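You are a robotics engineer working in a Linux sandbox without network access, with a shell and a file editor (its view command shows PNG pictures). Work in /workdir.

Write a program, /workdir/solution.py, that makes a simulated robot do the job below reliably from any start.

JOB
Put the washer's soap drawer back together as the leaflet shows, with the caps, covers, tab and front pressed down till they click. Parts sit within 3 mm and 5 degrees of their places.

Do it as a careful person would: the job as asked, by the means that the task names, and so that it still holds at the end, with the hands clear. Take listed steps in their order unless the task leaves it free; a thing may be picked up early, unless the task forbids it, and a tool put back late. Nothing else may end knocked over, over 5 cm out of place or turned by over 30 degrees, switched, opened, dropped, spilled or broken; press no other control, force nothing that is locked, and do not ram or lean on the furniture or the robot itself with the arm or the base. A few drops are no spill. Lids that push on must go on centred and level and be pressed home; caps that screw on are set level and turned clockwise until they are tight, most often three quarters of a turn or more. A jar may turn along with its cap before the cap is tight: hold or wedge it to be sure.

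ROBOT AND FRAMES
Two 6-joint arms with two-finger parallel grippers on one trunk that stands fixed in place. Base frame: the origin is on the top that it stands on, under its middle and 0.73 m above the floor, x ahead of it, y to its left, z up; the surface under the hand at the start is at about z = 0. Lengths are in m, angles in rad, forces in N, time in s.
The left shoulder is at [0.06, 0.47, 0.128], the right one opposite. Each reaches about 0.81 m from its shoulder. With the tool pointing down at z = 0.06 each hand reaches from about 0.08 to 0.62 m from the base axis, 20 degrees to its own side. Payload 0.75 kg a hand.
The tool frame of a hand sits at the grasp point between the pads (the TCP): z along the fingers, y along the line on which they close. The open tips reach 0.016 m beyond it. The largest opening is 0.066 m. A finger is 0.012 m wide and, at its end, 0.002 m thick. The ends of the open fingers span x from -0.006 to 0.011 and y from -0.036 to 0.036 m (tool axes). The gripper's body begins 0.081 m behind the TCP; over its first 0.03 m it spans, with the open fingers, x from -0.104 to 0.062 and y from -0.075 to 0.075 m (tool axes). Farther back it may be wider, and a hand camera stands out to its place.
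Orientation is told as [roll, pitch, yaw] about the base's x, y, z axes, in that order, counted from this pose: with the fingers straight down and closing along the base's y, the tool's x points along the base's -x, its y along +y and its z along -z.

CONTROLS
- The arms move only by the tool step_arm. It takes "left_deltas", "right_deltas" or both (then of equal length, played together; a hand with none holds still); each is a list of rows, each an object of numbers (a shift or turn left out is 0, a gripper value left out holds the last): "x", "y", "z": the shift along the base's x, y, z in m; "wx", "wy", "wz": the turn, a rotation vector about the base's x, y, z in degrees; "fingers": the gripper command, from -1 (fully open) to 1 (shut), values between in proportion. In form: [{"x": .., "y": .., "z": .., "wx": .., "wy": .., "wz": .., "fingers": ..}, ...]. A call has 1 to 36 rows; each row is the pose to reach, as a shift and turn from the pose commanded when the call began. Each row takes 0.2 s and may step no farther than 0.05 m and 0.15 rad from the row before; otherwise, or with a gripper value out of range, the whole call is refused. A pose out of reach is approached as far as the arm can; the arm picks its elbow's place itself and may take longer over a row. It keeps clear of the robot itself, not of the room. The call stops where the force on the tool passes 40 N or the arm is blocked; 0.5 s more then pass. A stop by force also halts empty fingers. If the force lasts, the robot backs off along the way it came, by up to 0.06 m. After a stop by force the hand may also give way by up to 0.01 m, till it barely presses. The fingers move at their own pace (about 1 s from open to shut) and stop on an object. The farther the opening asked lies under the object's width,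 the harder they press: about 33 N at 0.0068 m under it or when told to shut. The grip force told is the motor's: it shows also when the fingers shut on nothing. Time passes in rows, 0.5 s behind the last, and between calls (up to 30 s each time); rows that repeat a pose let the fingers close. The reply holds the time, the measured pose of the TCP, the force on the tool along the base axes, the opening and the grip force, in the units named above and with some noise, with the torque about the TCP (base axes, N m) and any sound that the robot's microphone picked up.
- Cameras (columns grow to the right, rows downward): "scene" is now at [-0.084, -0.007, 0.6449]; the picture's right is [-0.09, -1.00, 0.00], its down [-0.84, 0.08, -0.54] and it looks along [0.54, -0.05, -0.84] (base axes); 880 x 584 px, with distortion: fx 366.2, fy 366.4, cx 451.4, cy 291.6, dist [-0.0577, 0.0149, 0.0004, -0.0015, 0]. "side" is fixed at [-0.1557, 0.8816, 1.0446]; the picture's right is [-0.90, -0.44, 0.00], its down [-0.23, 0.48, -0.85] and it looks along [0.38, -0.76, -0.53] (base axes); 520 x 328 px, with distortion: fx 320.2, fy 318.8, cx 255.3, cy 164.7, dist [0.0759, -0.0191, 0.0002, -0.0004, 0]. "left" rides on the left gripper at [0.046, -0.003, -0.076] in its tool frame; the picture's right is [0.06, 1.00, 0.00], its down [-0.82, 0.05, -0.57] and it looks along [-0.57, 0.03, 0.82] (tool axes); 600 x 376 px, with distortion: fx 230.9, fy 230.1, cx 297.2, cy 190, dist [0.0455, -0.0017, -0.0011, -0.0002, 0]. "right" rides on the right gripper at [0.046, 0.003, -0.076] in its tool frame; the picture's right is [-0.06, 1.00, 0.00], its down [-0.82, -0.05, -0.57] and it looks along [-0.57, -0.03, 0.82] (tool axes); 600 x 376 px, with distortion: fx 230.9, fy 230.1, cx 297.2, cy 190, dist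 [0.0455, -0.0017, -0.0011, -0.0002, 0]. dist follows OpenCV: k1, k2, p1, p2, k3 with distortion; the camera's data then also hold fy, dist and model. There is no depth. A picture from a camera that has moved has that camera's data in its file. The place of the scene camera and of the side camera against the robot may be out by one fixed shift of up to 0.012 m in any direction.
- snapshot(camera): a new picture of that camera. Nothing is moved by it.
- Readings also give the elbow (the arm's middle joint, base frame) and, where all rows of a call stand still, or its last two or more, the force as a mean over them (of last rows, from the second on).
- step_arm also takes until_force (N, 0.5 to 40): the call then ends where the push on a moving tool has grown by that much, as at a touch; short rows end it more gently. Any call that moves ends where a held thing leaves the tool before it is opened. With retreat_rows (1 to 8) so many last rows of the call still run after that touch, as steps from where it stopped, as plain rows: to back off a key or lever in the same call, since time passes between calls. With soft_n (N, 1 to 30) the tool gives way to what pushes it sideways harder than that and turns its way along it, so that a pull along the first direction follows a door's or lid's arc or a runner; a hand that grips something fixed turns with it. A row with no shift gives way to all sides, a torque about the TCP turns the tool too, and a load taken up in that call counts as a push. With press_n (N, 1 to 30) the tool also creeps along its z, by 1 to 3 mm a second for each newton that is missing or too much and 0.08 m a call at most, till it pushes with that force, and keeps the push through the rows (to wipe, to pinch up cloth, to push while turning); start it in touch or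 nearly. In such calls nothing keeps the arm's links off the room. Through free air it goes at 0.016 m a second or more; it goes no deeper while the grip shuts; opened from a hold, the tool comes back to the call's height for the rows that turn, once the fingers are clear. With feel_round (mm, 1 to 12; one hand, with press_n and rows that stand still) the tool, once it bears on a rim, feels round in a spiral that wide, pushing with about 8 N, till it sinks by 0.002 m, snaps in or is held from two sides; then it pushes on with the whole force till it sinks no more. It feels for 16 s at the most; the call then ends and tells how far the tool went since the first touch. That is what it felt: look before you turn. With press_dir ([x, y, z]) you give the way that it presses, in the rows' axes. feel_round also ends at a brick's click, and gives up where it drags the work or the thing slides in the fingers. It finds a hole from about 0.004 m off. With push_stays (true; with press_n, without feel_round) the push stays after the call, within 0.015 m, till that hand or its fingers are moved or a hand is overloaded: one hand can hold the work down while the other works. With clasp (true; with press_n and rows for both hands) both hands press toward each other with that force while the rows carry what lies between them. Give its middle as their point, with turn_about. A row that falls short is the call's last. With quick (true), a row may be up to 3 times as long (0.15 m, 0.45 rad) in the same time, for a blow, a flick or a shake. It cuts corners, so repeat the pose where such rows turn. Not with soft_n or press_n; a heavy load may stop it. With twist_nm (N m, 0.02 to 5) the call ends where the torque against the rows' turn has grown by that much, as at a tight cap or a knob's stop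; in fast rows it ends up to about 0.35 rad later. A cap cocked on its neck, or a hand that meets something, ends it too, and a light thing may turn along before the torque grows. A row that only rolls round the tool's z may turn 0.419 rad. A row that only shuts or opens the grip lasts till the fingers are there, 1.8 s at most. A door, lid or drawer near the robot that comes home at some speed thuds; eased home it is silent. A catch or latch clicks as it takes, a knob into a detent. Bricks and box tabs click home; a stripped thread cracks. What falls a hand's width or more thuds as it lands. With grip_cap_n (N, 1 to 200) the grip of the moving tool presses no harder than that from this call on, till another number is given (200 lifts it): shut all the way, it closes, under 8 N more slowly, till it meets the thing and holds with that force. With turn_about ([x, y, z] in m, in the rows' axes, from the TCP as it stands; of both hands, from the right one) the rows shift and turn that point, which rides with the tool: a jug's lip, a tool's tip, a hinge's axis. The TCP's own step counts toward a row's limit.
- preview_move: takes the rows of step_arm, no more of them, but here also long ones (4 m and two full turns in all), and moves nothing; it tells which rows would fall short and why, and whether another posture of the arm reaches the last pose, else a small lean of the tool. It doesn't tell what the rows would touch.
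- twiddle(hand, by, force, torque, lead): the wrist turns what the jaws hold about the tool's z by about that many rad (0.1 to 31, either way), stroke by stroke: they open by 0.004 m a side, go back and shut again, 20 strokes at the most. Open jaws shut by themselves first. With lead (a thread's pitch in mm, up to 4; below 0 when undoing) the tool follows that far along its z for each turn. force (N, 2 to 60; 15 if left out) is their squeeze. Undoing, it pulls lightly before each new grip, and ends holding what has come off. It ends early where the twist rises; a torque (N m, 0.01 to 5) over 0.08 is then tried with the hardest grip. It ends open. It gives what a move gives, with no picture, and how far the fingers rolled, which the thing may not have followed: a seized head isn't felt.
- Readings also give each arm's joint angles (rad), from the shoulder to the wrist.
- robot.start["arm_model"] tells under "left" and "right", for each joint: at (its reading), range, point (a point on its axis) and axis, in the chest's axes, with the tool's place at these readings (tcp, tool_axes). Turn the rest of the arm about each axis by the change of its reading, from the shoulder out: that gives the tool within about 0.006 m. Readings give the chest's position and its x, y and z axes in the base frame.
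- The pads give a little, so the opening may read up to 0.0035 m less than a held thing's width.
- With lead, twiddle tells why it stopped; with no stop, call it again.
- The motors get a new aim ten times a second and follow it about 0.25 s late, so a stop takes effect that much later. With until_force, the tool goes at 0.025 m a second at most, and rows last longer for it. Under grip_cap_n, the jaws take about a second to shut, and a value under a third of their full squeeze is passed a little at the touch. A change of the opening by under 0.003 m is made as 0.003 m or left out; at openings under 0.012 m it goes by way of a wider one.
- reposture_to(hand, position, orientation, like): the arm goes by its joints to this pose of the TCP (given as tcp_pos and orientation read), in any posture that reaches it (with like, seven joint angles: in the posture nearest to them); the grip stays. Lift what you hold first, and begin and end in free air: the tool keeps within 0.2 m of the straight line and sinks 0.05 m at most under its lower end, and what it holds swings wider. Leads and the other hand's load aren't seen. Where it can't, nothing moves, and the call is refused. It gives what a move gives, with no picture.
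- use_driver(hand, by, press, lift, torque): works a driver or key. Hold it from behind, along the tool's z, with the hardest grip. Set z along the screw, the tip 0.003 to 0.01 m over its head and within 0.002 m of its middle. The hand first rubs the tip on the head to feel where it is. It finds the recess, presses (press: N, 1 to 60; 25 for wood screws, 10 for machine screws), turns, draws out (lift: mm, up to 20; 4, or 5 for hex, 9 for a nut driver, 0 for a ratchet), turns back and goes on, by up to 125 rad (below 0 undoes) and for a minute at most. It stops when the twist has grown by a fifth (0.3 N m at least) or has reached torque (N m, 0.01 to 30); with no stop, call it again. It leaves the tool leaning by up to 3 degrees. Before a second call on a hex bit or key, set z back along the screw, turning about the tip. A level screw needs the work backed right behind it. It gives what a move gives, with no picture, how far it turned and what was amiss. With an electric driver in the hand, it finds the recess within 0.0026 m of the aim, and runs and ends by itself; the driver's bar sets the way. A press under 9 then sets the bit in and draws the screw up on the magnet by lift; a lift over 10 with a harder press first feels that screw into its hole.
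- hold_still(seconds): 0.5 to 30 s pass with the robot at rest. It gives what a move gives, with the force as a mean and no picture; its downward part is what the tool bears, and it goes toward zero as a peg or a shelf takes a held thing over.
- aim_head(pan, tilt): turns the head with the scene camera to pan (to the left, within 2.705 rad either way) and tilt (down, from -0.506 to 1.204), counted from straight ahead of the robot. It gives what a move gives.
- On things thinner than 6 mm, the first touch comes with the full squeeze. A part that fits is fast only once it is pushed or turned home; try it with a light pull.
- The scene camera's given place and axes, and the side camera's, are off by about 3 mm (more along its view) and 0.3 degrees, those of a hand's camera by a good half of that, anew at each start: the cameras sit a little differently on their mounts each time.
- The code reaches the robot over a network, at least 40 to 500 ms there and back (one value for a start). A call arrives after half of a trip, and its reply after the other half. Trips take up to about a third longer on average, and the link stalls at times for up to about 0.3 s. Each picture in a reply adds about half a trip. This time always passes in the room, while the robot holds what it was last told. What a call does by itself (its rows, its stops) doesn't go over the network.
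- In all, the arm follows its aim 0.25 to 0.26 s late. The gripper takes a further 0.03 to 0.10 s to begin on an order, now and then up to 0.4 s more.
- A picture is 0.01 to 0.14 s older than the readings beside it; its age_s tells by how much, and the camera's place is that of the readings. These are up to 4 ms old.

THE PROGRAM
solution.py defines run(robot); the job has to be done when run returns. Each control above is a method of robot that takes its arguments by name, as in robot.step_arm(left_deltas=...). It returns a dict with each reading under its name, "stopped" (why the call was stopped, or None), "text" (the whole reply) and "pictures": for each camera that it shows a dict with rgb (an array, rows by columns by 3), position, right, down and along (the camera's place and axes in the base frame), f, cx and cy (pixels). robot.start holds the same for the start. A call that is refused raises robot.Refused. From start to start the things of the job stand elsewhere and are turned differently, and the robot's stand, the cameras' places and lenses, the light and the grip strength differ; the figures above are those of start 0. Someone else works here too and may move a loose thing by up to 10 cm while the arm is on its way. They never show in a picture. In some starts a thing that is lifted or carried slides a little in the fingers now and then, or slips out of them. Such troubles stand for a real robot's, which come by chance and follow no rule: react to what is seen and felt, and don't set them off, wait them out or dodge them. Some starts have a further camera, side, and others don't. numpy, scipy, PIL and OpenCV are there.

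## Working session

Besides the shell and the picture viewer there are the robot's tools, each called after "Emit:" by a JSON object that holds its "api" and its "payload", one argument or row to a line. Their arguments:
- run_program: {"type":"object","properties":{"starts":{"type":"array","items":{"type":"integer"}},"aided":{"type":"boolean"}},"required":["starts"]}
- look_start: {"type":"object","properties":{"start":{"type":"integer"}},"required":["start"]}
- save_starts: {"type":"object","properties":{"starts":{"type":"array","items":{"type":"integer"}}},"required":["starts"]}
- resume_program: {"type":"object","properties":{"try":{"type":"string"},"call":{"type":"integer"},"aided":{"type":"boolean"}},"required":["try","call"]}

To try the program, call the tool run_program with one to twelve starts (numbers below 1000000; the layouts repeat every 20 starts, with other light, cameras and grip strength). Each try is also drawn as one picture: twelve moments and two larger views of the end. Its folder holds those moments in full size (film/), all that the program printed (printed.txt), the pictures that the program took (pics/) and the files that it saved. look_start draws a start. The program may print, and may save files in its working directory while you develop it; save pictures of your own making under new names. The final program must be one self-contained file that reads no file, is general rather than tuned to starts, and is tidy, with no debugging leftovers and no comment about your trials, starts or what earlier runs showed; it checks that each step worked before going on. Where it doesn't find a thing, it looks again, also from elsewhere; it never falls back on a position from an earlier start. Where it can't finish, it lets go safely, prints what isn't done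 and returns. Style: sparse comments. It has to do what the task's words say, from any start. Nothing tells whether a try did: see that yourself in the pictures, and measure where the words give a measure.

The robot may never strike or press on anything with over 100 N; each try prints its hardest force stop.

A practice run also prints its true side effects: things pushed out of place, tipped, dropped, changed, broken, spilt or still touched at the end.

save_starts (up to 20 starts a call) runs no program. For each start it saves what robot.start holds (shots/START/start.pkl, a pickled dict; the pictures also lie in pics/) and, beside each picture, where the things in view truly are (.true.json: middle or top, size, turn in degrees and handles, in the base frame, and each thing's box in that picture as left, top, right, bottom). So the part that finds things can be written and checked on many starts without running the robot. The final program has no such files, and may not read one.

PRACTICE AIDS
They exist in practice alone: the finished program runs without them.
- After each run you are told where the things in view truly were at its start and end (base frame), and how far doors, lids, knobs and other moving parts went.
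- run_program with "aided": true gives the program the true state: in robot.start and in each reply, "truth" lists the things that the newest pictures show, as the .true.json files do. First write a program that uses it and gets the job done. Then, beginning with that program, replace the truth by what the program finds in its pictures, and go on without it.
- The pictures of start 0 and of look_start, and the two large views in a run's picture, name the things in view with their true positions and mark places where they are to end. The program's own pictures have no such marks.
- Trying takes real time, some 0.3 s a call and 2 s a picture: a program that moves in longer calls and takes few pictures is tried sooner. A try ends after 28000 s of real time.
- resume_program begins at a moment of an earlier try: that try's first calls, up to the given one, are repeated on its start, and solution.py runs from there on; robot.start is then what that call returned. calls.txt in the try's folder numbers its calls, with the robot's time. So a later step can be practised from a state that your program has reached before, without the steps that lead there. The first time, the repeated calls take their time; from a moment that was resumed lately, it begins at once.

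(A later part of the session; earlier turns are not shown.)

```bash
cd /workdir && sed -n 955,1465p solution.py
```

```text
SWAY = variances(0.35, 0.1)
GOOD, FAIR = 0.68, 0.52  # the share of its edges that a thing must show: anywhere, and in its known place


def doubt(thing, T, shift, angle, pivot=None):
    """Covariance of a thing at pose T that may be off by so many mm and degrees."""
    cov = spread(T, apply(T, thing.shape.centre) if pivot is None else pivot, shift, angle)
    if thing.round:
        cov[5], cov[:, 5] = 0, 0
    return cov + variances(0.001, 0.001)


def sliding(thing):
    """How a held thing can slide between the fingers."""
    return doubt(thing, thing.T, (3, 0.1, 3), (0.2 if thing.holder.grip.square else 8, 8, 0.2), PAD)


class Head:
    name = "scene"

    def __init__(self):
        self.errors = np.zeros(6)
        self.span = self.balance = self.given = self.view = self.backdrop = None

    def camera(self):
        return self.given @ twist(self.errors)


class World:
    """A Kalman filter over the errors of the arms and cameras and the poses of all things."""

    def __init__(self, robot):
        self.robot, self.head = robot, Head()
        self.arms = [Arm(robot, "left", 1), Arm(robot, "right", -1)]
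        self.tub, self.leaflet, self.parts = make_things()
        self.things = [self.tub, self.leaflet] + self.parts
        arm = block_diag(np.diag([0.025, 0.02, 0.02, 0.05, 0.05, 0.06]) ** 2, variances(1.5, 0.2), SWAY)
        blocks = [arm, arm, variances(7, 0.35)] + [np.eye(6)] * len(self.things)
        self.P, first = block_diag(*blocks), 0
        for item, block in zip(self.arms + [self.head] + self.things, blocks):
            item.span, first = slice(first, first + len(block)), first + len(block)

    def other(self, arm):
        return self.arms[arm is self.arms[0]]

    def around(self, thing):
        """The other things whose places are known, except those that sit in it."""
        return [t for t in self.things if t.T is not None and t is not thing and not (t.home and thing in (self.tub, t.host))]

    def screens(self, thing):
        return [(t.shape, t.place()) for t in self.around(thing)]

    def rows(self, item, first=0):
        return np.eye(len(self.P))[item.span][first:first + 6]

    def tool_rows(self, arm):
        """How the tool's pose, in its own axes, depends on the state."""
        T, J, _ = arm.forward(arm.q + arm.errors[:6])
        return block_diag(T[:3, :3].T, T[:3, :3].T) @ J @ self.rows(arm) + self.rows(arm, 12)

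    def camera_rows(self, eye):
        if eye is self.head:
            return self.rows(eye)
        return adjoint(inv(eye.mount)) @ self.tool_rows(eye) + self.rows(eye, 6)

    def pose_rows(self, item):
        if item in self.arms:
            return self.tool_rows(item)
        return self.rows(item) + (adjoint(inv(item.T)) @ self.pose_rows(item.holder) if item.holder else 0)

    def learn(self, H, S, miss, left=0):
        """Takes in a measurement that depends on the state by H; its covariance shrinks from S to left."""
        gain = np.linalg.solve(S, H @ self.P).T
        change = gain @ miss
        self.P -= gain @ (S - left) @ gain.T
        self.P = (self.P + self.P.T) / 2
        for item in self.arms + [self.head]:
            item.errors += change[item.span]
        for arm in self.arms:
            joints = slice(arm.span.start, arm.span.start + 6)
            self.P[joints, joints] += np.eye(6) * (0.05 * norm(change[joints])) ** 2
        for item in self.things:
            if item.T is not None:
                item.T = item.T @ twist(change[item.span])

    def loosen(self, thing, cov):
        self.P[thing.span, thing.span] += cov

    def reset(self, thing, T, shift, angle, holder=None):
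        thing.T, thing.holder = T, holder
        self.P[thing.span], self.P[:, thing.span] = 0, 0
        self.loosen(thing, doubt(thing, thing.place(), shift, angle))

    def rename(self, thing, T):
        """Swaps a thing's pose for T, which looks alike."""
        F, change = np.eye(len(self.P)), inv(thing.place()) @ T
        F[thing.span, thing.span] = adjoint(inv(change))
        self.P, thing.T = F @ self.P @ F.T, thing.T @ change

    def rebase(self, thing, holder):
        """Hands a thing's pose over to a holder, or back to the base frame."""
        T, rows = thing.place(), self.pose_rows(thing)
        if holder:
            T = inv(holder.place()) @ T
            rows = rows - adjoint(inv(T)) @ self.pose_rows(holder)
        F = np.eye(len(self.P))
        F[thing.span] = rows
        self.P, thing.T, thing.holder = F @ self.P @ F.T, T, holder
        for arm in self.arms:
            arm.held = next((t for t in self.parts if t.holder is arm), None)

    def clasp(self, thing, move):
        """Hands a thing over to the fingers, which centre it and set it square."""
        self.rebase(thing, move.arm)
        self.loosen(thing, doubt(thing, thing.T, (0.7, 2, 0.7), (4, 1.5, 4), PAD))
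        move.arm.grip, held = move.grip, [1, 3, 5]
        miss = -twist_of(pose(-PAD) @ thing.T @ inv(move.hold) @ pose(PAD))
        H = (adjoint(pose(-PAD) @ thing.T) @ self.rows(thing))[held]
        self.learn(H, H @ self.P @ H.T + variances(0.3, (0.5, 0, 0.3))[held][:, held], miss[held])

    def wedge(self, thing, move):
        """Notes how a scooped thing has tipped about its edge on the lower finger; the opening tells how far."""
        arm = move.arm
        side, tipping = -np.sign(arm.tool()[2, 1]), np.interp(arm.width, (0.014, 0.019, 0.032), (45, 25, 0)) * DEG
        edge = np.array([0, side * arm.width / 2, 0.005])
        thing.T = pose(edge, turn(-side * tipping * X)) @ pose((0, -side * 0.0165, -0.005)) @ move.hold
        thing.holder, arm.held, arm.grip = arm, thing, move.grip
        self.P[thing.span], self.P[:, thing.span] = 0, 0
        self.loosen(thing, doubt(thing, thing.T, (3, 1, 3), (8, 4, 1), edge))

    def forget(self, thing):
        if thing.T is not None:
            self.rebase(thing, None)
            thing.last_seen, thing.former, thing.T = thing.middle(), thing.T, None
        thing.inspected = False

    def accept(self, thing):
        """Notes that a part is home, where it hides some of its hosts."""
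        thing.home, host, at = True, thing.host, thing.seat[:3, 3]
        self.rebase(thing, host)
        while host:
            host.looks = host.looks.with_solid(thing.shape, at)
            host, at = host.host, at + host.seat[:3, 3]

    def snap(self, eye):
        picture = self.robot.snapshot(camera=eye.name)["pictures"][eye.name]
        if eye is self.head:
            eye.given = camera_pose(picture)
        else:
            eye.q = eye.inverse(camera_pose(picture) @ inv(eye.mount), eye.q)
        for arm in self.arms:
            keep, sway = np.exp(-norm(arm.q - arm.seen_at) / 0.6), slice(arm.span.stop - 6, arm.span.stop)
            arm.errors[12:] *= keep
            self.P[sway] *= keep
            self.P[:, sway] *= keep
            self.P[sway, sway] += (1 - keep ** 2) * SWAY
            arm.seen_at = arm.q
        view = eye.view = View(picture, eye.camera(), 1.0 if eye.balance is None else eye.balance)
        for arm in self.arms:
            for solid in hand_solids(arm.width)[:4 if arm is eye else None]:
                view.cover(apply(arm.tool(), solid))
        return view

    def balance(self, eye, view):
        """Takes a camera's colour cast from the tub's grey."""
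        inside = np.random.default_rng(0).uniform((-0.1, -0.09, 0.058), (0.11, 0.09, 0.058), (600, 3))
        uv = view.pixels(apply(self.tub.T, inside))
        colours = view.image[view.index(uv[view.sees(uv)])]
        colours = colours[(colours.max(1) < 245) & (colours.min(1) > 50)]
        if len(colours) > 100:
            eye.balance = np.median(colours.mean(1, keepdims=True) / colours, axis=0)

    def track(self, eye, thing):
        """Fits a thing where it should be in the last picture, or near there if it has shifted, and learns from that."""
        view, T, others = eye.view, thing.place(), self.screens(thing)
        view.T = eye.camera()
        C = inv(view.T) @ T
        H = self.pose_rows(thing) - adjoint(inv(C)) @ self.camera_rows(eye)
        blur = 0.0008 * norm(apply(C, thing.shape.centre))
        S = H @ self.P @ H.T + doubt(thing, T, blur / MM, 2 * blur / max(thing.shape.size) / DEG)
        found, least = fit(view, thing.looks, T, S, others), 150 if thing is self.tub else 15
        fair, ahead = (FAIR - 0.06, 1) if thing.shape.hue else (FAIR, 4)
        if thing.holder is None or thing.holder in self.arms:
            jump = sliding(thing) if thing.holder else doubt(thing, T, (5, 5, 1), (1, 1, 4))
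            wide = fit(view, thing.looks, T, S + jump, others)
            if wide.support > 1.1 * found.support + ahead and wide.share > fair + 0.15 and wide.count > least:
                found, S = wide, S + jump
                self.loosen(thing, jump)
        if found.share < fair or found.count <= least:
            return False
        self.learn(H, S, twist_of(inv(T) @ found.T), found.cov)
        view.T = eye.camera()
        if thing is self.tub and eye.balance is None:
            self.balance(eye, view)
        return True

    def look(self, eye, things):
        """Takes a picture and gives those of the things that it shows."""
        self.snap(eye)
        return [thing for thing in things if thing.T is not None and self.track(eye, thing)]

    def rate(self, eye, thing, T, tilt, depth=0.0):
        """Fits a thing near a guess whose tilt (degrees) and distance (m) may be out; the head has a say in it."""
        others, sight = self.screens(thing), np.r_[unit(apply(inv(T), eye.view.T[:3, 3]) - thing.shape.centre), 0, 0, 0]
        cov = doubt(thing, T, 4, (tilt, tilt, max(tilt, 5))) + np.outer(sight, sight) * depth ** 2
        found = fit(eye.view, thing.looks, T, cov, others, 2)
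        if eye is not self.head and found.share > FAIR:
            second = fit(self.head.view, thing.looks, found.T, found.cov + doubt(thing, found.T, 4, 1), others, 2)
            if second.count > 15:
                found.share = (found.share + second.share) / 2
        found.level = tilt < 2
        likely = (1 if found.level else 0.8) * (1 if -0.004 < thing.lowest(found.T) < 0.014 else 0.8)
        found.score = max(found.score, 0) * found.share ** 4 * likely
        return found

    def note_backdrop(self):
        """Keeps the head's picture, without the loose parts, to tell later where something has fallen."""
        view = self.head.backdrop = copy.deepcopy(self.head.view)
        for thing in self.parts:
            if thing.T is not None and not thing.holder:
                view.cover(apply(thing.T, thing.shape.points))

    def changes(self, thing):
        """Marks the head's pixels that may have changed since a thing was picked up."""
        now, then = self.head.view, thing.backdrop
        if then is None or abs(now.T - then.T).max() > 0.03:
            return np.ones_like(now.free)
        a, b = (cv2.GaussianBlur(view.image, (0, 0), 1) for view in (now, then))
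        differs = abs(a - b * np.median(a / (b + 1), axis=(0, 1))).max(2) > 8 + 0.04 * b.mean(2)
        differs = cv2.morphologyEx(np.uint8(differs), cv2.MORPH_OPEN, np.ones((4, 4)))
        return cv2.dilate(differs | 1 - (now.free & then.free), np.ones((11, 11)))

    def find(self, eye, thing, within=9):
        """Searches the last picture for a thing, however it lies, within a distance of its last place."""
        for each in (eye, self.head):
            each.view.T = each.camera()
        near, shape, changes, handled = thing.middle(), thing.looks, self.changes(thing), thing.backdrop is not None
        rivals = [t for t in self.around(thing) if not shape.hue or shape.hue == t.shape.hue or t is self.leaflet]
        rivals = [t for t in rivals if not (handled and t is self.tub)]

        def vacant(P, margin):
            ok = changes[self.head.view.index(self.head.view.pixels(P))] > 0
            for rival in rivals:
                Q = apply(inv(rival.place()), P) - rival.shape.centre
                if rival is self.leaflet:
                    Q[:, 0] = np.minimum(Q[:, 0], 0)
                ok &= (abs(Q) - rival.shape.size / 2).max(1) > margin
            return ok

        def on_table(P):
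            return (abs(P[:, :2] - (0.38, 0)) < (0.34, 0.6)).all(1) & (norm((P - near)[:, :2]) < within) & vacant(P, 0.004)

        def over_tub(P):
            return on_table(P) & (abs(apply(inv(self.tub.T), P))[:, :2] < (0.13, 0.11)).all(1)

        def better(old, new):
            middle, points = apply(new.T, [shape.centre]), apply(new.T, shape.points[::3])
            if new.score <= old.score or not shape.hue and new.count <= 60 or points[:, 2].min() < -0.012:
                return old
            return new if on_table(middle)[0] and vacant(points, -0.006).mean() > 0.85 else old

        best = Fit(None)
        if thing.host and thing.host.T is not None and norm((thing.goal()[:3, 3] - near)[:2]) < 0.06:
            found = self.rate(eye, thing, thing.goal(), 1)
            best = found if thing.is_seated(found.T) else best
        former = [] if thing.former is None else [thing.former]
        rests = sorted([*thing.stands, *thing.lies], key=lambda R: -R[2, 2])
        rounds = [(rests[:1], 0.005, on_table), (rests[1:], 0.005, on_table)] + [(rests, 0.062, over_tub)] * bool(thing.host)
        for n, (turns, level, where) in enumerate(rounds):
            for T in search(eye.view, shape, turns, level, where) + former * (n == 0):
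                for tilt in (1.5, 6) if n or T[2, 2] < 0.99 else (1.5,):
                    best = better(best, self.rate(eye, thing, T, tilt))
            if best.share > (0.8 if n else 0.85 if eye is self.head and not thing.round else 1):
                break
        if handled and not (best.level and best.share > 0.87):
            for T in search_anyhow(eye.view, shape, on_table) + former:
                best = better(best, self.rate(eye, thing, self.rate(eye, thing, T, 8, 0.02).T, 5, 0.01))
        if best.share < (GOOD if handled or not shape.hue else 0.6):
            return False
        if thing is self.tub:
            foot = eye.view.on_plane(eye.view.pixels(apply(best.T, 0.05 * Z)), 0.05)[0] * (1, 1, 0)
            self.reset(thing, pose(foot, turn(yaw_of(best.T) * Z)), (20, 20, 0.3), (0.05, 0.05, 3))
        else:
            self.reset(thing, best.T, *(((8, 8, 4), (1, 1, 5)) if best.level else (8, (4, 4, 5))))
        thing.inspected, thing.top_known = eye is not self.head, not thing.round
        self.track(eye, thing)
        return True

    def check_top(self, view, cap):
        """Tells a cap's shut end from its open one, if the view shows either well."""
        T, radius, height = cap.place(), cap.shape.rods[0, 2], cap.shape.rods[0, 4]
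        eye, a = apply(inv(T), view.T[:3, 3]), np.linspace(0, 2 * np.pi, 24, endpoint=False)
        end = height * Z * (eye[2] > height / 2)
        rings = np.array([0.15, 0.35, 0.72])[:, None, None] * radius * np.c_[np.cos(a), np.sin(a), 0 * a]
        uv = view.pixels(apply(T, end + rings))
        if abs(unit(eye - end)[2]) > 0.6 and view.sees(uv).all():
            shade = view.sample(uv).mean(2)
            hollow = shade[:2].mean() < 0.85 * np.median(shade[2])
            if hollow == end.any():
                self.rename(cap, T @ pose(height * Z, turn(np.pi * Y)))
            cap.top_known = True

    def clearance(self, P, *but):
        """The least distance of points from the things that stand about, if it is small."""
        least = 0.06
        for thing in self.things:
            if thing.T is not None and thing.holder not in self.arms and thing not in but:
                Q = apply(inv(thing.place()), P)
                Q = Q[(abs(Q - thing.shape.centre) - thing.shape.size / 2).max(1) < least]
                least = min(least, thing.shape.distance(Q).min()) if len(Q) else least
        return least

    def arm_gap(self, arm, T, other_T=None):
        other = self.other(arm)
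        (a, ra), (b, rb) = arm.spheres(T), other.spheres(other.tool() if other_T is None else other_T)
        return (norm(a[:, None] - b) - ra[:, None] - rb).min()


# ---------------------------------------------------------------- plans

SPARE = [(0.17, -0.015), (0.17, -0.09), (0.17, 0.06), (0.15, -0.16), (0.15, 0.13), (0.13, -0.23), (0.13, 0.2)]


def ways_to_hold(thing):
    """The thing's poses in the tool's frame, with their grips and costs."""
    ways = []
    for grip, side, tilt in itertools.product(thing.grips, (1, -1)[thing.round:], range(-176, 180, 8)):
        y = side * grip.axis
        z = turn(tilt * DEG * y) @ unit(y * y[2] - Z)
        R = np.c_[np.cross(y, z), y, z]
        for shallow in (0, 0.003)[:1 + grip.square]:
            tool = backed(pose(grip.point - R @ PAD, R), shallow)
            if thing.shape.distance(apply(tool, np.vstack(hand_solids(grip.width + 0.005)))).min() > 0.001:
                ways.append((inv(tool), grip, grip.cost + shallow / 0.002))
    return ways


class Move:
    """An arm takes a thing at pose start, holds it at pose hold in its tool frame, and brings it to goal."""

    def __init__(self, arm, hold, grip, start, goal, seats):
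        self.arm, self.hold, self.grip, self.start, self.goal, self.seats = arm, hold, grip, start, goal, seats
        self.steady = True


class Planner:
    def __init__(self, world):
        self.world, self.holds, self.misses = world, {}, []

    @staticmethod
    def strain(arm, T):
        """How awkward tool poses are."""
        (yaw, ahead), stretch = arm.heading(T), arm.stretch(T)
        cost = (lean(T) / (20 * DEG)) ** 2 + 0.4 * ((yaw - ahead) / (90 * DEG)) ** 2 + 0.4 * (stretch > 0.57)
        return np.where((lean(T) < 62 * DEG) & (0.22 < stretch) & (stretch < REACH) & (abs(yaw - ahead) < 2.8), cost, np.inf)

    def fits(self, arm, T, width, floor, rise, thing, margin=0.0015):
        """Whether the arm has room with its tool at T and on its way there, and can rise from there."""
        hand = np.vstack(hand_solids(width))
        if apply(T, hand)[:, 2].min() < floor + margin or arm.stretch(shifted(T, rise * Z)) > REACH:
            return False
        if any(self.world.clearance(apply(backed(T, back), hand), thing) < margin for back in (0, 0.015, 0.03)):
            return False
        return self.world.clearance(arm.links(T), thing) > LINK and arm.can_reach(T) and arm.can_reach(shifted(T, rise * Z))

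    def spare_places(self, thing, R):
        """Free places for a thing turned by R on the table before the tub."""
        for spot in SPARE[::-1] if thing.in_the_way else SPARE:
            T = pose((*spot, 0) - R @ thing.shape.centre, R)
            T = shifted(T, -thing.lowest(T) * Z)
            P = apply(T, thing.shape.points[::3])
            if self.world.clearance(P, thing) > 0.02 and norm(P[:, :2]).min() > 0.085:
                yield T

    def plan(self, thing):
        """The next move on a thing's way to its seat; first it may have to be stood up, or just got out of a fix."""
        if thing.top_known and not thing.in_the_way:
            move = self.first_move(thing, thing.stands, True)
            if not move and thing.button is None:
                move = self.first_move(thing, thing.stands, True, short=0.02)
        else:
            move = self.first_move(thing, thing.stands, False, thing.stands[0][2, 2])
        return move or self.plan_rescue(thing)

    def plan_rescue(self, thing):
        """A move that brings a thing to the open table, tipped as it is."""
        move = self.first_move(thing, [thing.place()[:3, :3]], False)
        if not move:
            raise Blocked(f"no hand can bring the {thing.name} from where it is to its place")
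        move.steady = False
        return move

    def first_move(self, thing, stands, seats, upright=-1, short=0.0):
        """The first of the easiest moves, by way of rests on the table, to the seat or to a rest that is so upright.

        A part may be let go so far short of its seat, to slide the rest of the way.
        """
        arms, held = self.world.arms, thing.holder
        if thing not in self.holds:
            self.holds[thing] = ways_to_hold(thing)
        holds = ([(thing.T, held.grip, 0)] if held else []) + self.holds[thing]
        turns = [turn(yaw * DEG * Z) @ R for R in stands for yaw in range(0, 45 if thing.round and R[2, 2] > 0.9 else 360, 45)]
        rests = [T for R in turns for T in itertools.islice(self.spare_places(thing, R), 2)]
        stances = np.array([thing.spun(T) for T in [thing.place()] + rests + [thing.goal() @ pose(short * Z)]])
        tools = stances[:, None] @ np.array([inv(hold[0]) for hold in holds])[:, None]
        cost = np.stack([self.strain(arm, tools) for arm in arms], 1)  # by stance, arm, hold and spin
        checked, last = np.zeros(cost.shape, bool), len(stances) - 1
        cost[last] = 2 * cost[last] if seats else np.inf
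        for miss in self.misses:
            cost += 2.5 * (abs(tools - miss) * (1, 1, 1, 15) < 0.3).all((-2, -1))[:, None]
        if held:
            cost[0], checked[0] = np.inf, True
            cost[0, arms.index(held), 0, 0] = 0
        ends = np.r_[False, (stances[1:-1, 0, 2, 2] > upright - 0.01) & (not seats), seats]

        def holds_up(n, a, h, s):
            if not checked[n, a, h, s]:
                T, checked[n, a, h, s] = stances[n, s], True
                rise = max(thing.travel + 0.012 - short, 0.08 - T[2, 3]) if n == last else 0.04
                margin = 0.0015 if holds[h][1].square and not (held and h == 0) else -0.001
                if not self.fits(arms[a], tools[n, h, s], holds[h][1].opening, thing.lowest(T), rise, thing, margin):
                    cost[n, a, h, s] = np.inf
            return np.isfinite(cost[n, a, h, s])

        while path := cheapest_path(cost, np.array([hold[2] for hold in holds]) + 1.5, ends):
            if all([holds_up(*grasp) for grasp in path]):
                (_, a, h, s), (n, _, _, t) = path[:2]
                return Move(arms[a], *holds[h][:2], stances[0, s], stances[n, t], n == last)

    def viewpoints(self, arm, point, distances, cost):
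        """Tool poses from which the hand's camera looks at a point, best first; cost rates yaw, tilt and distance."""
        options = itertools.product(np.arange(-180, 180, 15) * DEG, np.arange(0, 50, 12) * DEG, distances)
        for yaw, tilt, distance in sorted(options, key=lambda option: cost(*option)):
            T = pointing((0, 0, 0), yaw, tilt)
            T = shifted(T, point - apply(T, arm.mount[:3, 3] + distance * turn(-19 * DEG * Y) @ Z))
            if arm.stretch(T) < 0.575 and apply(T, HAND)[:, 2].min() > 0.06 and self.room(arm, T, HAND) > 0.025:
                if arm.can_reach(T):
                    yield T

    def over(self, arm, point, distance, yaw=0.0, tilt=0.0):
        return next(self.viewpoints(arm, point, distance + np.array([0, 0.03, 0.06, 0.1]),
                                    lambda y, t, d: 1 - np.cos(y - yaw) + 3 * (t - tilt) ** 2 + 6 * d), None)

    def beside(self, arm, point, worker_poses):
        """The way to a view across that of the working hand."""
        across = self.world.other(arm).heading(worker_poses[0])[0]
        views = self.viewpoints(arm, point, (0.15, 0.175, 0.2, 0.23, 0.27),
                                lambda y, t, d: 2 * np.cos(y - across) ** 2 + 4 * (t - 0.6) ** 2 + 12 * d)
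        views = (T for T in views if all(self.world.arm_gap(arm, T, other) > 0.022 for other in worker_poses))
        return next(filter(None, (self.route(arm, T, OPEN) for T in itertools.islice(views, 25))), None)

    def fingertip(self, thing):
        """The arm and tool pose that put shut fingers on a part's button from above."""
        options = []
        for arm, yaw, tilt in itertools.product(self.world.arms, range(-180, 180, 15), (0, 8, 16, 24)):
            T = pointing((0, 0, 0), yaw * DEG, tilt * DEG)
            T = shifted(T, apply(thing.place(), thing.button) - apply(T, TIP))
            options.append((self.strain(arm, T) + tilt / 8, len(options), arm, T))
        for _, _, arm, T in sorted(options):
            if self.fits(arm, shifted(T, 0.003 * Z), 0, 0, 0.025, thing):
                return arm, T
        raise Trouble("no hand has room to press")

    def room(self, arm, T, load):
        """How far the arm and the points load of its tool keep from all things and the mast, and above the mats."""
        P = apply(T, load)
        return min(self.world.clearance(P), P[:, 2].min() - 0.018, norm(P[:, :2]).min() - MAST + 0.02,
                   self.world.clearance(arm.links(T)) - LINK + 0.015)

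    def route(self, arm, B, width):
        """Poses that lead to B, rising as far as is needed to clear all things; None if there is no such way."""
        A, load = arm.tool(), np.vstack(hand_solids(width))
        if arm.held:
            load = np.vstack([load, apply(arm.held.T, arm.held.shape.points[::5])])
        gap = min(0.015, self.world.arm_gap(arm, A) - 0.005)
        low, high = sorted((A[2, 3], B[2, 3]))
        least = 0.125 if not arm.held and norm(A[:2, 3] - B[:2, 3]) > 0.06 else 0
        for top in np.r_[max(low, least), np.arange(max(high, least), 0.36, 0.015)]:
            up, over = arm.above(A, top), arm.above(B, top)
            rise, across, sink = (arm.line(P, Q, step) if abs(P - Q).max() > 1e-6 else []
                                  for P, Q, step in ((A, up, 0.04), (up, over, 0.04), (over, B, 0.025)))
            if not arm.can_follow(rise + across, 0.07):
                across = arm.swing(up, over)
            across = [shifted(T, 1.3 * max(MAST + 0.005 - norm(apply(T, load)[:, :2]).min(), 0) * X) for T in across]
            if all(self.room(arm, T, load) > 0.012 for P, Q in zip([up] + across, across + [over])
                   for T in arm.between(P, Q, (0, 0.33, 0.67))):
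                poses = rise + across + sink or [B]
                smooth = arm.can_follow(poses, 0.02) or not arm.at_ease(arm.q, 0.04)
                return poses if smooth and all(self.world.arm_gap(arm, T) > gap for T in poses) else None


def cheapest_path(cost, hold_cost, ends):
    """The grasps (stance, arm, hold, spin), taking and leaving in turn, that lead from stance 0 to one of the ends."""
    least, to_go = cost.min(3), np.where(ends, 0, np.inf)
    for _ in range(5):
        arriving = least + to_go[:, None, None]
        arriving[0] = np.inf
        leaving = 0.5 * least + hold_cost + arriving.min(0)
        to_go = np.where(ends, 0, leaving.min((1, 2)))
    path, here = [], 0
    while np.isfinite(to_go[0]) and not ends[here]:
        a, h = np.unravel_index(leaving[here].argmin(), leaving[here].shape)
        there = arriving[:, a, h].argmin()
        path += [(n, a, h, cost[n, a, h].argmin()) for n in (here, there)]
        here = there
    return path


# ---------------------------------------------------------------- the job

class Job:
```

```bash
cd /workdir && sed -n 1465,1820p solution.py
```

```text
class Job:
    def __init__(self, robot):
        self.robot, self.world = robot, World(robot)
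        self.planner, self.arms, self.tub = Planner(self.world), self.world.arms, self.world.tub
        self.mishaps, self.gaze = (Trouble, robot.Refused, np.linalg.LinAlgError), None

    def travel(self, arm, T, width=None):
        other, span = self.world.other(arm), max(width or 0, arm.width)
        poses = self.planner.route(arm, T, span)
        if not poses and not other.held and T is not arm.rest:
            self.park(other)
            poses = self.planner.route(arm, T, span)
        if not poses:
            raise Trouble(f"the {arm.name} hand finds no way")
        arm.follow(poses, width)

    def park(self, *arms):
        away = [arm for arm in arms if norm(arm.tool()[:3, 3] - arm.rest[:3, 3]) > 0.03]
        for arm in sorted(away, key=lambda a: not self.planner.route(a, a.rest, a.width)):
            self.travel(arm, arm.rest)

    def gazes(self):
        for gaze in ((-0.1, 0.95), (0.35, 1.05), (-0.55, 1.05)):
            if gaze != self.gaze:
                self.gaze = gaze
                self.robot.aim_head(pan=gaze[0], tilt=gaze[1])
            yield self.world.snap(self.world.head)

    def overview(self):
        """Looks from the head where the tub and the loose things are now."""
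        world, head = self.world, self.world.head
        self.park(*self.arms)
        if not any(self.tub.T is not None and world.track(head, self.tub) or world.find(head, self.tub) for _ in self.gazes()):
            raise Trouble("the tub is not in sight")
        loose = sorted((t for t in world.things[1:] if not t.holder), key=lambda t: (t is not world.leaflet, not t.shape.hue))
        lost = [t for t in loose if t.T is None or not world.track(head, t)]
        for thing in lost:
            world.forget(thing)
        for thing in lost:
            world.find(head, thing)
        world.note_backdrop()

    def survey(self):
        """Finds all things, then learns each arm's errors from views of the tub."""
        for arm in self.arms:
            arm.move(arm.rest, OPEN)
        self.overview()
        for arm in self.arms:
            for yaw, tilt in ((50, 12), (0, 12), (85, 36)):
                T = self.planner.over(arm, apply(self.tub.T, (-0.03, 0, 0.05)), 0.2, -arm.side * yaw * DEG, tilt * DEG)
                if T is not None:
                    self.travel(arm, T)
                    if not self.world.look(arm, [self.tub]):
                        self.overview()
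            self.park(arm)
        for thing in self.world.parts:
            if not thing.shape.hue and thing.T is not None and thing.T[2, 2] < 0.99:
                self.inspect(thing, thing.middle())

    def inspect(self, thing, spot, yaw=0, farther=0.0):
        """Searches for a thing with a hand's camera above a spot."""
        world, distance = self.world, 0.135 + 0.4 * max(thing.shape.size) + farther
        for arm in sorted(self.arms, key=lambda a: norm(spot - a.shoulder)):
            T = self.planner.over(arm, spot, distance, arm.side * yaw * DEG)
            if T is not None:
                self.travel(arm, T, OPEN)
                world.look(arm, [self.tub])
                world.forget(thing)
                thing.last_seen = spot
                return world.find(arm, thing, distance)
        return False

    def locate(self, thing):
        """Finds how a thing lies: where the head sees it, else with the hands all over the table."""
        world = self.world
        for _ in range(2):
            self.overview()
            if any(self.inspect(thing, thing.middle(), yaw) for yaw in (0, -80)):
                return
        thing.backdrop = None
        self.park(*self.arms)
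        if any(world.find(world.head, thing) and self.inspect(thing, thing.middle()) for _ in self.gazes()):
            return
        for x, y in itertools.product((0.42, 0.2), (-0.1, -0.35, 0.15)):
            if self.inspect(thing, np.array([x, y, 0]), 0, 0.08) and self.inspect(thing, thing.middle()):
                return
        raise Blocked(f"the {thing.name} is not in sight")

    def approach(self, thing):
        """Plans a move and brings its hand before the thing, until the hand's camera bears the plan out."""
        world = self.world
        for _ in range(4):
            move = self.planner.plan(thing)
            arm, before, settled = move.arm, backed(move.start @ inv(move.hold), 0.055), thing.top_known
            world.rename(thing, move.start)
            self.travel(arm, arm.between(before, before, [1])[0], OPEN)
            if not world.look(arm, [thing]):
                break
            if not settled:
                world.check_top(arm.view, thing)
            if thing.is_near(thing.place(), move.start, 12, 10) and settled == thing.top_known:
                world.rename(thing, thing.spun_like(thing.place(), move.start))
                return move
        self.planner.misses.append(move.start @ inv(move.hold))
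        raise Trouble(f"the {thing.name} is not where it was seen")

    def pick(self, thing, move):
        world, arm = self.world, move.arm
        before = backed(thing.place() @ inv(move.hold), 0.024)
        self.planner.misses.append(thing.place() @ inv(move.hold))
        arm.move(before, move.grip.opening, 0.02)
        arm.settle(before, 0.0015)
        if not world.look(arm, [thing]):
            raise Trouble(f"the {thing.name} is gone")
        grasp = thing.place() @ inv(move.hold)
        if norm(backed(grasp, 0.024)[:3, 3] - arm.tool()[:3, 3]) > 0.003:
            arm.settle(backed(grasp, 0.024), 0.0015)
        arm.slide(apply(grasp, PAD) - apply(arm.tool(), PAD))
        arm.check_free()
        arm.settle(grasp, 0.0014)
        thing.backdrop = world.head.backdrop
        if move.grip.square:
            arm.set_fingers(0)
            if not -0.0045 < arm.width - move.grip.width < 0.003:
                raise Trouble(f"the hand missed the {thing.name}")
            world.clasp(thing, move)
            arm.slipped = False
            arm.slide(0.04 * Z)
        else:
            self.scoop(thing, move)
        self.planner.misses.pop()

    def scoop(self, thing, move):
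        """Slides the lower fingertip along the table under a thing's edge, grips it and lifts it."""
        arm = move.arm
        arm.clicked = False
        arm.lower(0.008, 3)
        arm.ease()
        arm.slide(0.011 * unit(arm.tool()[:3, 2] * (1, 1, 0)), 0.003)
        arm.set_fingers(0)
        arm.slipped = False
        arm.slide(0.09 * Z, 0.006)
        if arm.width < 0.012:
            raise Trouble(f"the hand missed the {thing.name}")
        self.world.wedge(thing, move)

    def check_hold(self, thing):
        """Looks how a thing sits in the fingers, as it may have slid; false if it shows that it sits otherwise."""
        arm = thing.holder
        if arm.has_lost_hold():
            raise Trouble(f"the {thing.name} has slipped out")
        view = self.world.snap(arm)
        if len(trace(view, thing.shape, thing.place())[0]) < 22:
            return True
        for _ in range(3):
            if self.world.track(arm, thing):
                return True
            self.world.loosen(thing, 1.5 * sliding(thing))
        return False

    def let_go(self, thing):
        arm = thing.holder
        self.world.rebase(thing, None)
        self.world.loosen(thing, doubt(thing, thing.T, 1, 2))
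        arm.ease()
        arm.set_fingers(min(arm.width + 0.012, OPEN))
        arm.draw_back(-0.045 * arm.tool()[:3, 2])

    def set_down(self, thing, move):
        world, arm, goal = self.world, thing.holder, move.goal
        self.travel(arm, shifted(goal @ inv(thing.T), 0.03 * Z))
        self.check_hold(thing)
        arm.move(shifted(goal @ inv(thing.T), 0.01 * Z), step=0.015)
        arm.clicked = False
        arm.lower(thing.lowest(thing.place()) + 0.01, 4)
        self.let_go(thing)
        T = pose(thing.T[:3, 3], righting(thing.T[:3, :3] @ goal[2, :3], Z) @ thing.T[:3, :3])
        world.reset(thing, shifted(T, -thing.lowest(T) * Z), (2, 2, 0.3), (0.3, 0.3, 3))
        thing.in_the_way = False
        if not move.steady:
            world.forget(thing)

    def line_up(self, thing, move):
        """Looks at a held part and the tub with both hands' cameras."""
        world, arm = self.world, move.arm
        world.loosen(self.tub, doubt(self.tub, self.tub.T, (0.2, 0.2, 0), (0, 0, 0.1)))
        things = list(dict.fromkeys([self.tub, thing.host, thing]))
        seen = [t for eye in (world.other(arm), arm) for t in world.look(eye, things)]
        if self.tub not in seen:
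            self.back_off()
            self.overview()
            raise Trouble("the tub had been moved")
        if thing not in seen or not thing.is_near(thing.T, move.hold, 4, 7):
            raise Trouble(f"the {thing.name} has slid in the fingers")

    def insert(self, thing, move):
        """Lines a held part up over its seat, lowers it and presses it home."""
        world, arm, watcher = self.world, move.arm, self.world.other(move.arm)
        end = inv(thing.goal()) @ move.goal
        spin, short = thing.spun_like(np.eye(4), end), 0.025 * (end[2, 3] > 0.01)

        def tool_at(height):
            return thing.goal() @ pose(height * Z) @ spin @ inv(thing.T)

        def height():
            return (inv(thing.goal()) @ thing.place())[2, 3]

        near, foot, down = thing.travel + 0.007, thing.T[:3, 3], unit(0.1 * self.tub.T[:3, 0] - Z)
        self.travel(arm, tool_at(max(near + 0.005, 0.07 - thing.goal()[2, 3])))
        way = self.planner.beside(watcher, apply(thing.goal(), (near + 0.01) * Z), (arm.tool(), tool_at(0)))
        if way:
            watcher.follow(way, OPEN)
        self.line_up(thing, move)
        for _ in range(3):
            aim = tool_at(near)
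            arm.settle(aim, 0.0012, foot, down)
            self.line_up(thing, move)
            if norm(apply(aim, foot) - apply(tool_at(near), foot)) < 0.0015:
                break
        # Bearing down drives the hand outward, so it aims at the near side of a funnel.
        aside = 0.55 * thing.funnel * unit((arm.shoulder - thing.middle()) * (1, 1, 0))
        aside += min(thing.tries // 2, 2) * 0.0005 * turn(2.4 * thing.tries * Z) @ X
        thing.tries += 1
        arm.settle(shifted(tool_at(thing.travel + 0.003), aside), 0.0005, foot, down)
        arm.clicked, stiff = False, thing.button is not None and not thing.round
        arm.lower(height() - (short or -0.005), 7)
        if stiff and height() < 0.5 * thing.travel:
            arm.lower(height() - 0.002, 12)
        if height() > max(0.004, 0.25 * thing.travel, short + 0.003) and not arm.clicked:
            raise Trouble(f"the {thing.name} did not go in")
        if stiff:
            arm.press(33)
        self.let_go(thing)
        world.reset(thing, thing.seat @ spin, (0.7, 0.7, 0.4), (0.3, 0.3, 0.8), thing.host)
        if thing.button is None:
            seen = [t for eye in (watcher, arm) for t in world.look(eye, [self.tub, thing])]
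            self.confirm(thing, thing in seen and thing.is_seated(thing.place()))
        else:
            self.confirm(thing, arm.clicked or self.press(thing))

    def press(self, thing):
        """Presses a part down with shut fingers, and tells whether it clicked."""
        arm, T = self.planner.fingertip(thing)
        self.travel(arm, shifted(T, 0.02 * Z), 0)
        arm.settle(shifted(T, 0.005 * Z), 0.001, TIP, -Z)
        arm.clicked = False
        arm.lower(0.012, 7)
        arm.press(35)
        arm.draw_back(0.04 * Z)
        return arm.clicked

    def confirm(self, thing, home):
        if not home:
            raise Trouble(f"the {thing.name} does not sit right")
        self.world.accept(thing)

    def back_off(self):
        """Frees the hands after a mishap."""
        for arm in self.arms:
            if arm.held and arm.has_lost_hold():
                self.world.forget(arm.held)
            T, hand = arm.tool(), np.vstack(hand_solids(arm.width))
            if arm.held:
                arm.draw_back(max(0.085 - arm.held.lowest(arm.held.place()), 0.005) * Z)
            elif self.planner.room(arm, T, hand) < 0.012:
                if arm.width > 0.003:
                    arm.set_fingers(min(arm.width + 0.006, OPEN))
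                arm.draw_back(-0.05 * T[:3, 2])

    def carry(self, thing):
        """Takes a held thing one move nearer to its place."""
        move = self.planner.plan(thing) if self.check_hold(thing) else self.planner.plan_rescue(thing)
        self.planner.misses.append(move.goal @ inv(move.hold))
        if move.seats:
            self.insert(thing, move)
        else:
            self.set_down(thing, move)
        if move.steady:
            self.planner.misses.pop()

    def make_room(self, thing):
        """Stands the nearest loose part aside."""
        loose = [t for t in self.world.parts if t is not thing and t.T is not None and not t.holder]
        gaps = [t.shape.distance(apply(inv(t.T), [thing.middle()]))[0] - max(thing.shape.size) / 2 for t in loose]
        if not thing.in_the_way and min(gaps, default=1) < 0.06:
            other = loose[np.argmin(gaps)]
            other.in_the_way = True
            self.work_on(other, lambda: not other.in_the_way)

    def work_on(self, thing, done):
        """Moves a part until done() says so, finding it anew after each mishap."""
        self.planner.misses, pressed, patience = [], False, 18
        failure = Trouble(f"the {thing.name} could not be brought to its place")
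        while patience > 0:
            patience -= 1
            try:
                if thing.holder not in self.arms:
                    if not thing.inspected:
                        self.locate(thing)
                    if thing.is_seated(thing.place()) and not pressed:
                        pressed = True
                        return self.confirm(thing, thing.button is None or self.press(thing))
                    self.pick(thing, self.approach(thing))
                self.carry(thing)
                if done():
                    return
            except self.mishaps as mishap:
                failure = mishap
                self.back_off()
                if thing.holder not in self.arms:
                    self.world.forget(thing)
                if isinstance(mishap, Blocked) and thing.holder:
                    self.lay_down(thing.holder)
                elif isinstance(mishap, Blocked):
                    patience -= 2
                    self.make_room(thing)
        raise failure

    def lay_down(self, arm):
        """Lowers what a hand holds onto whatever lies under it."""
        arm.clicked = False
        arm.lower(arm.held.lowest(arm.held.place()) + 0.01, 4)
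        thing = arm.held
        self.let_go(thing)
        self.world.forget(thing)

    def finish(self):
        """Lets go of everything and takes the hands clear."""
        for attempt in range(4):
            try:
                for arm in self.arms:
                    if arm.held and attempt < 2:
                        self.set_down(arm.held, self.planner.plan_rescue(arm.held))
                    elif arm.held:
                        self.lay_down(arm)
                return self.park(*self.arms)
            except self.mishaps:
                self.back_off()

    def run(self):
        try:
            self.survey()
            for thing in self.world.parts:
                self.work_on(thing, lambda: thing.home)
        except self.mishaps as mishap:
            print(f"Stopped: {mishap}.")
        self.finish()
        undone = [thing.name for thing in self.world.parts if not thing.home]
        print(f"Not fitted: {', '.join(undone)}." if undone else "The soap drawer is together.")


def run(robot):
    Job(robot).run()
```

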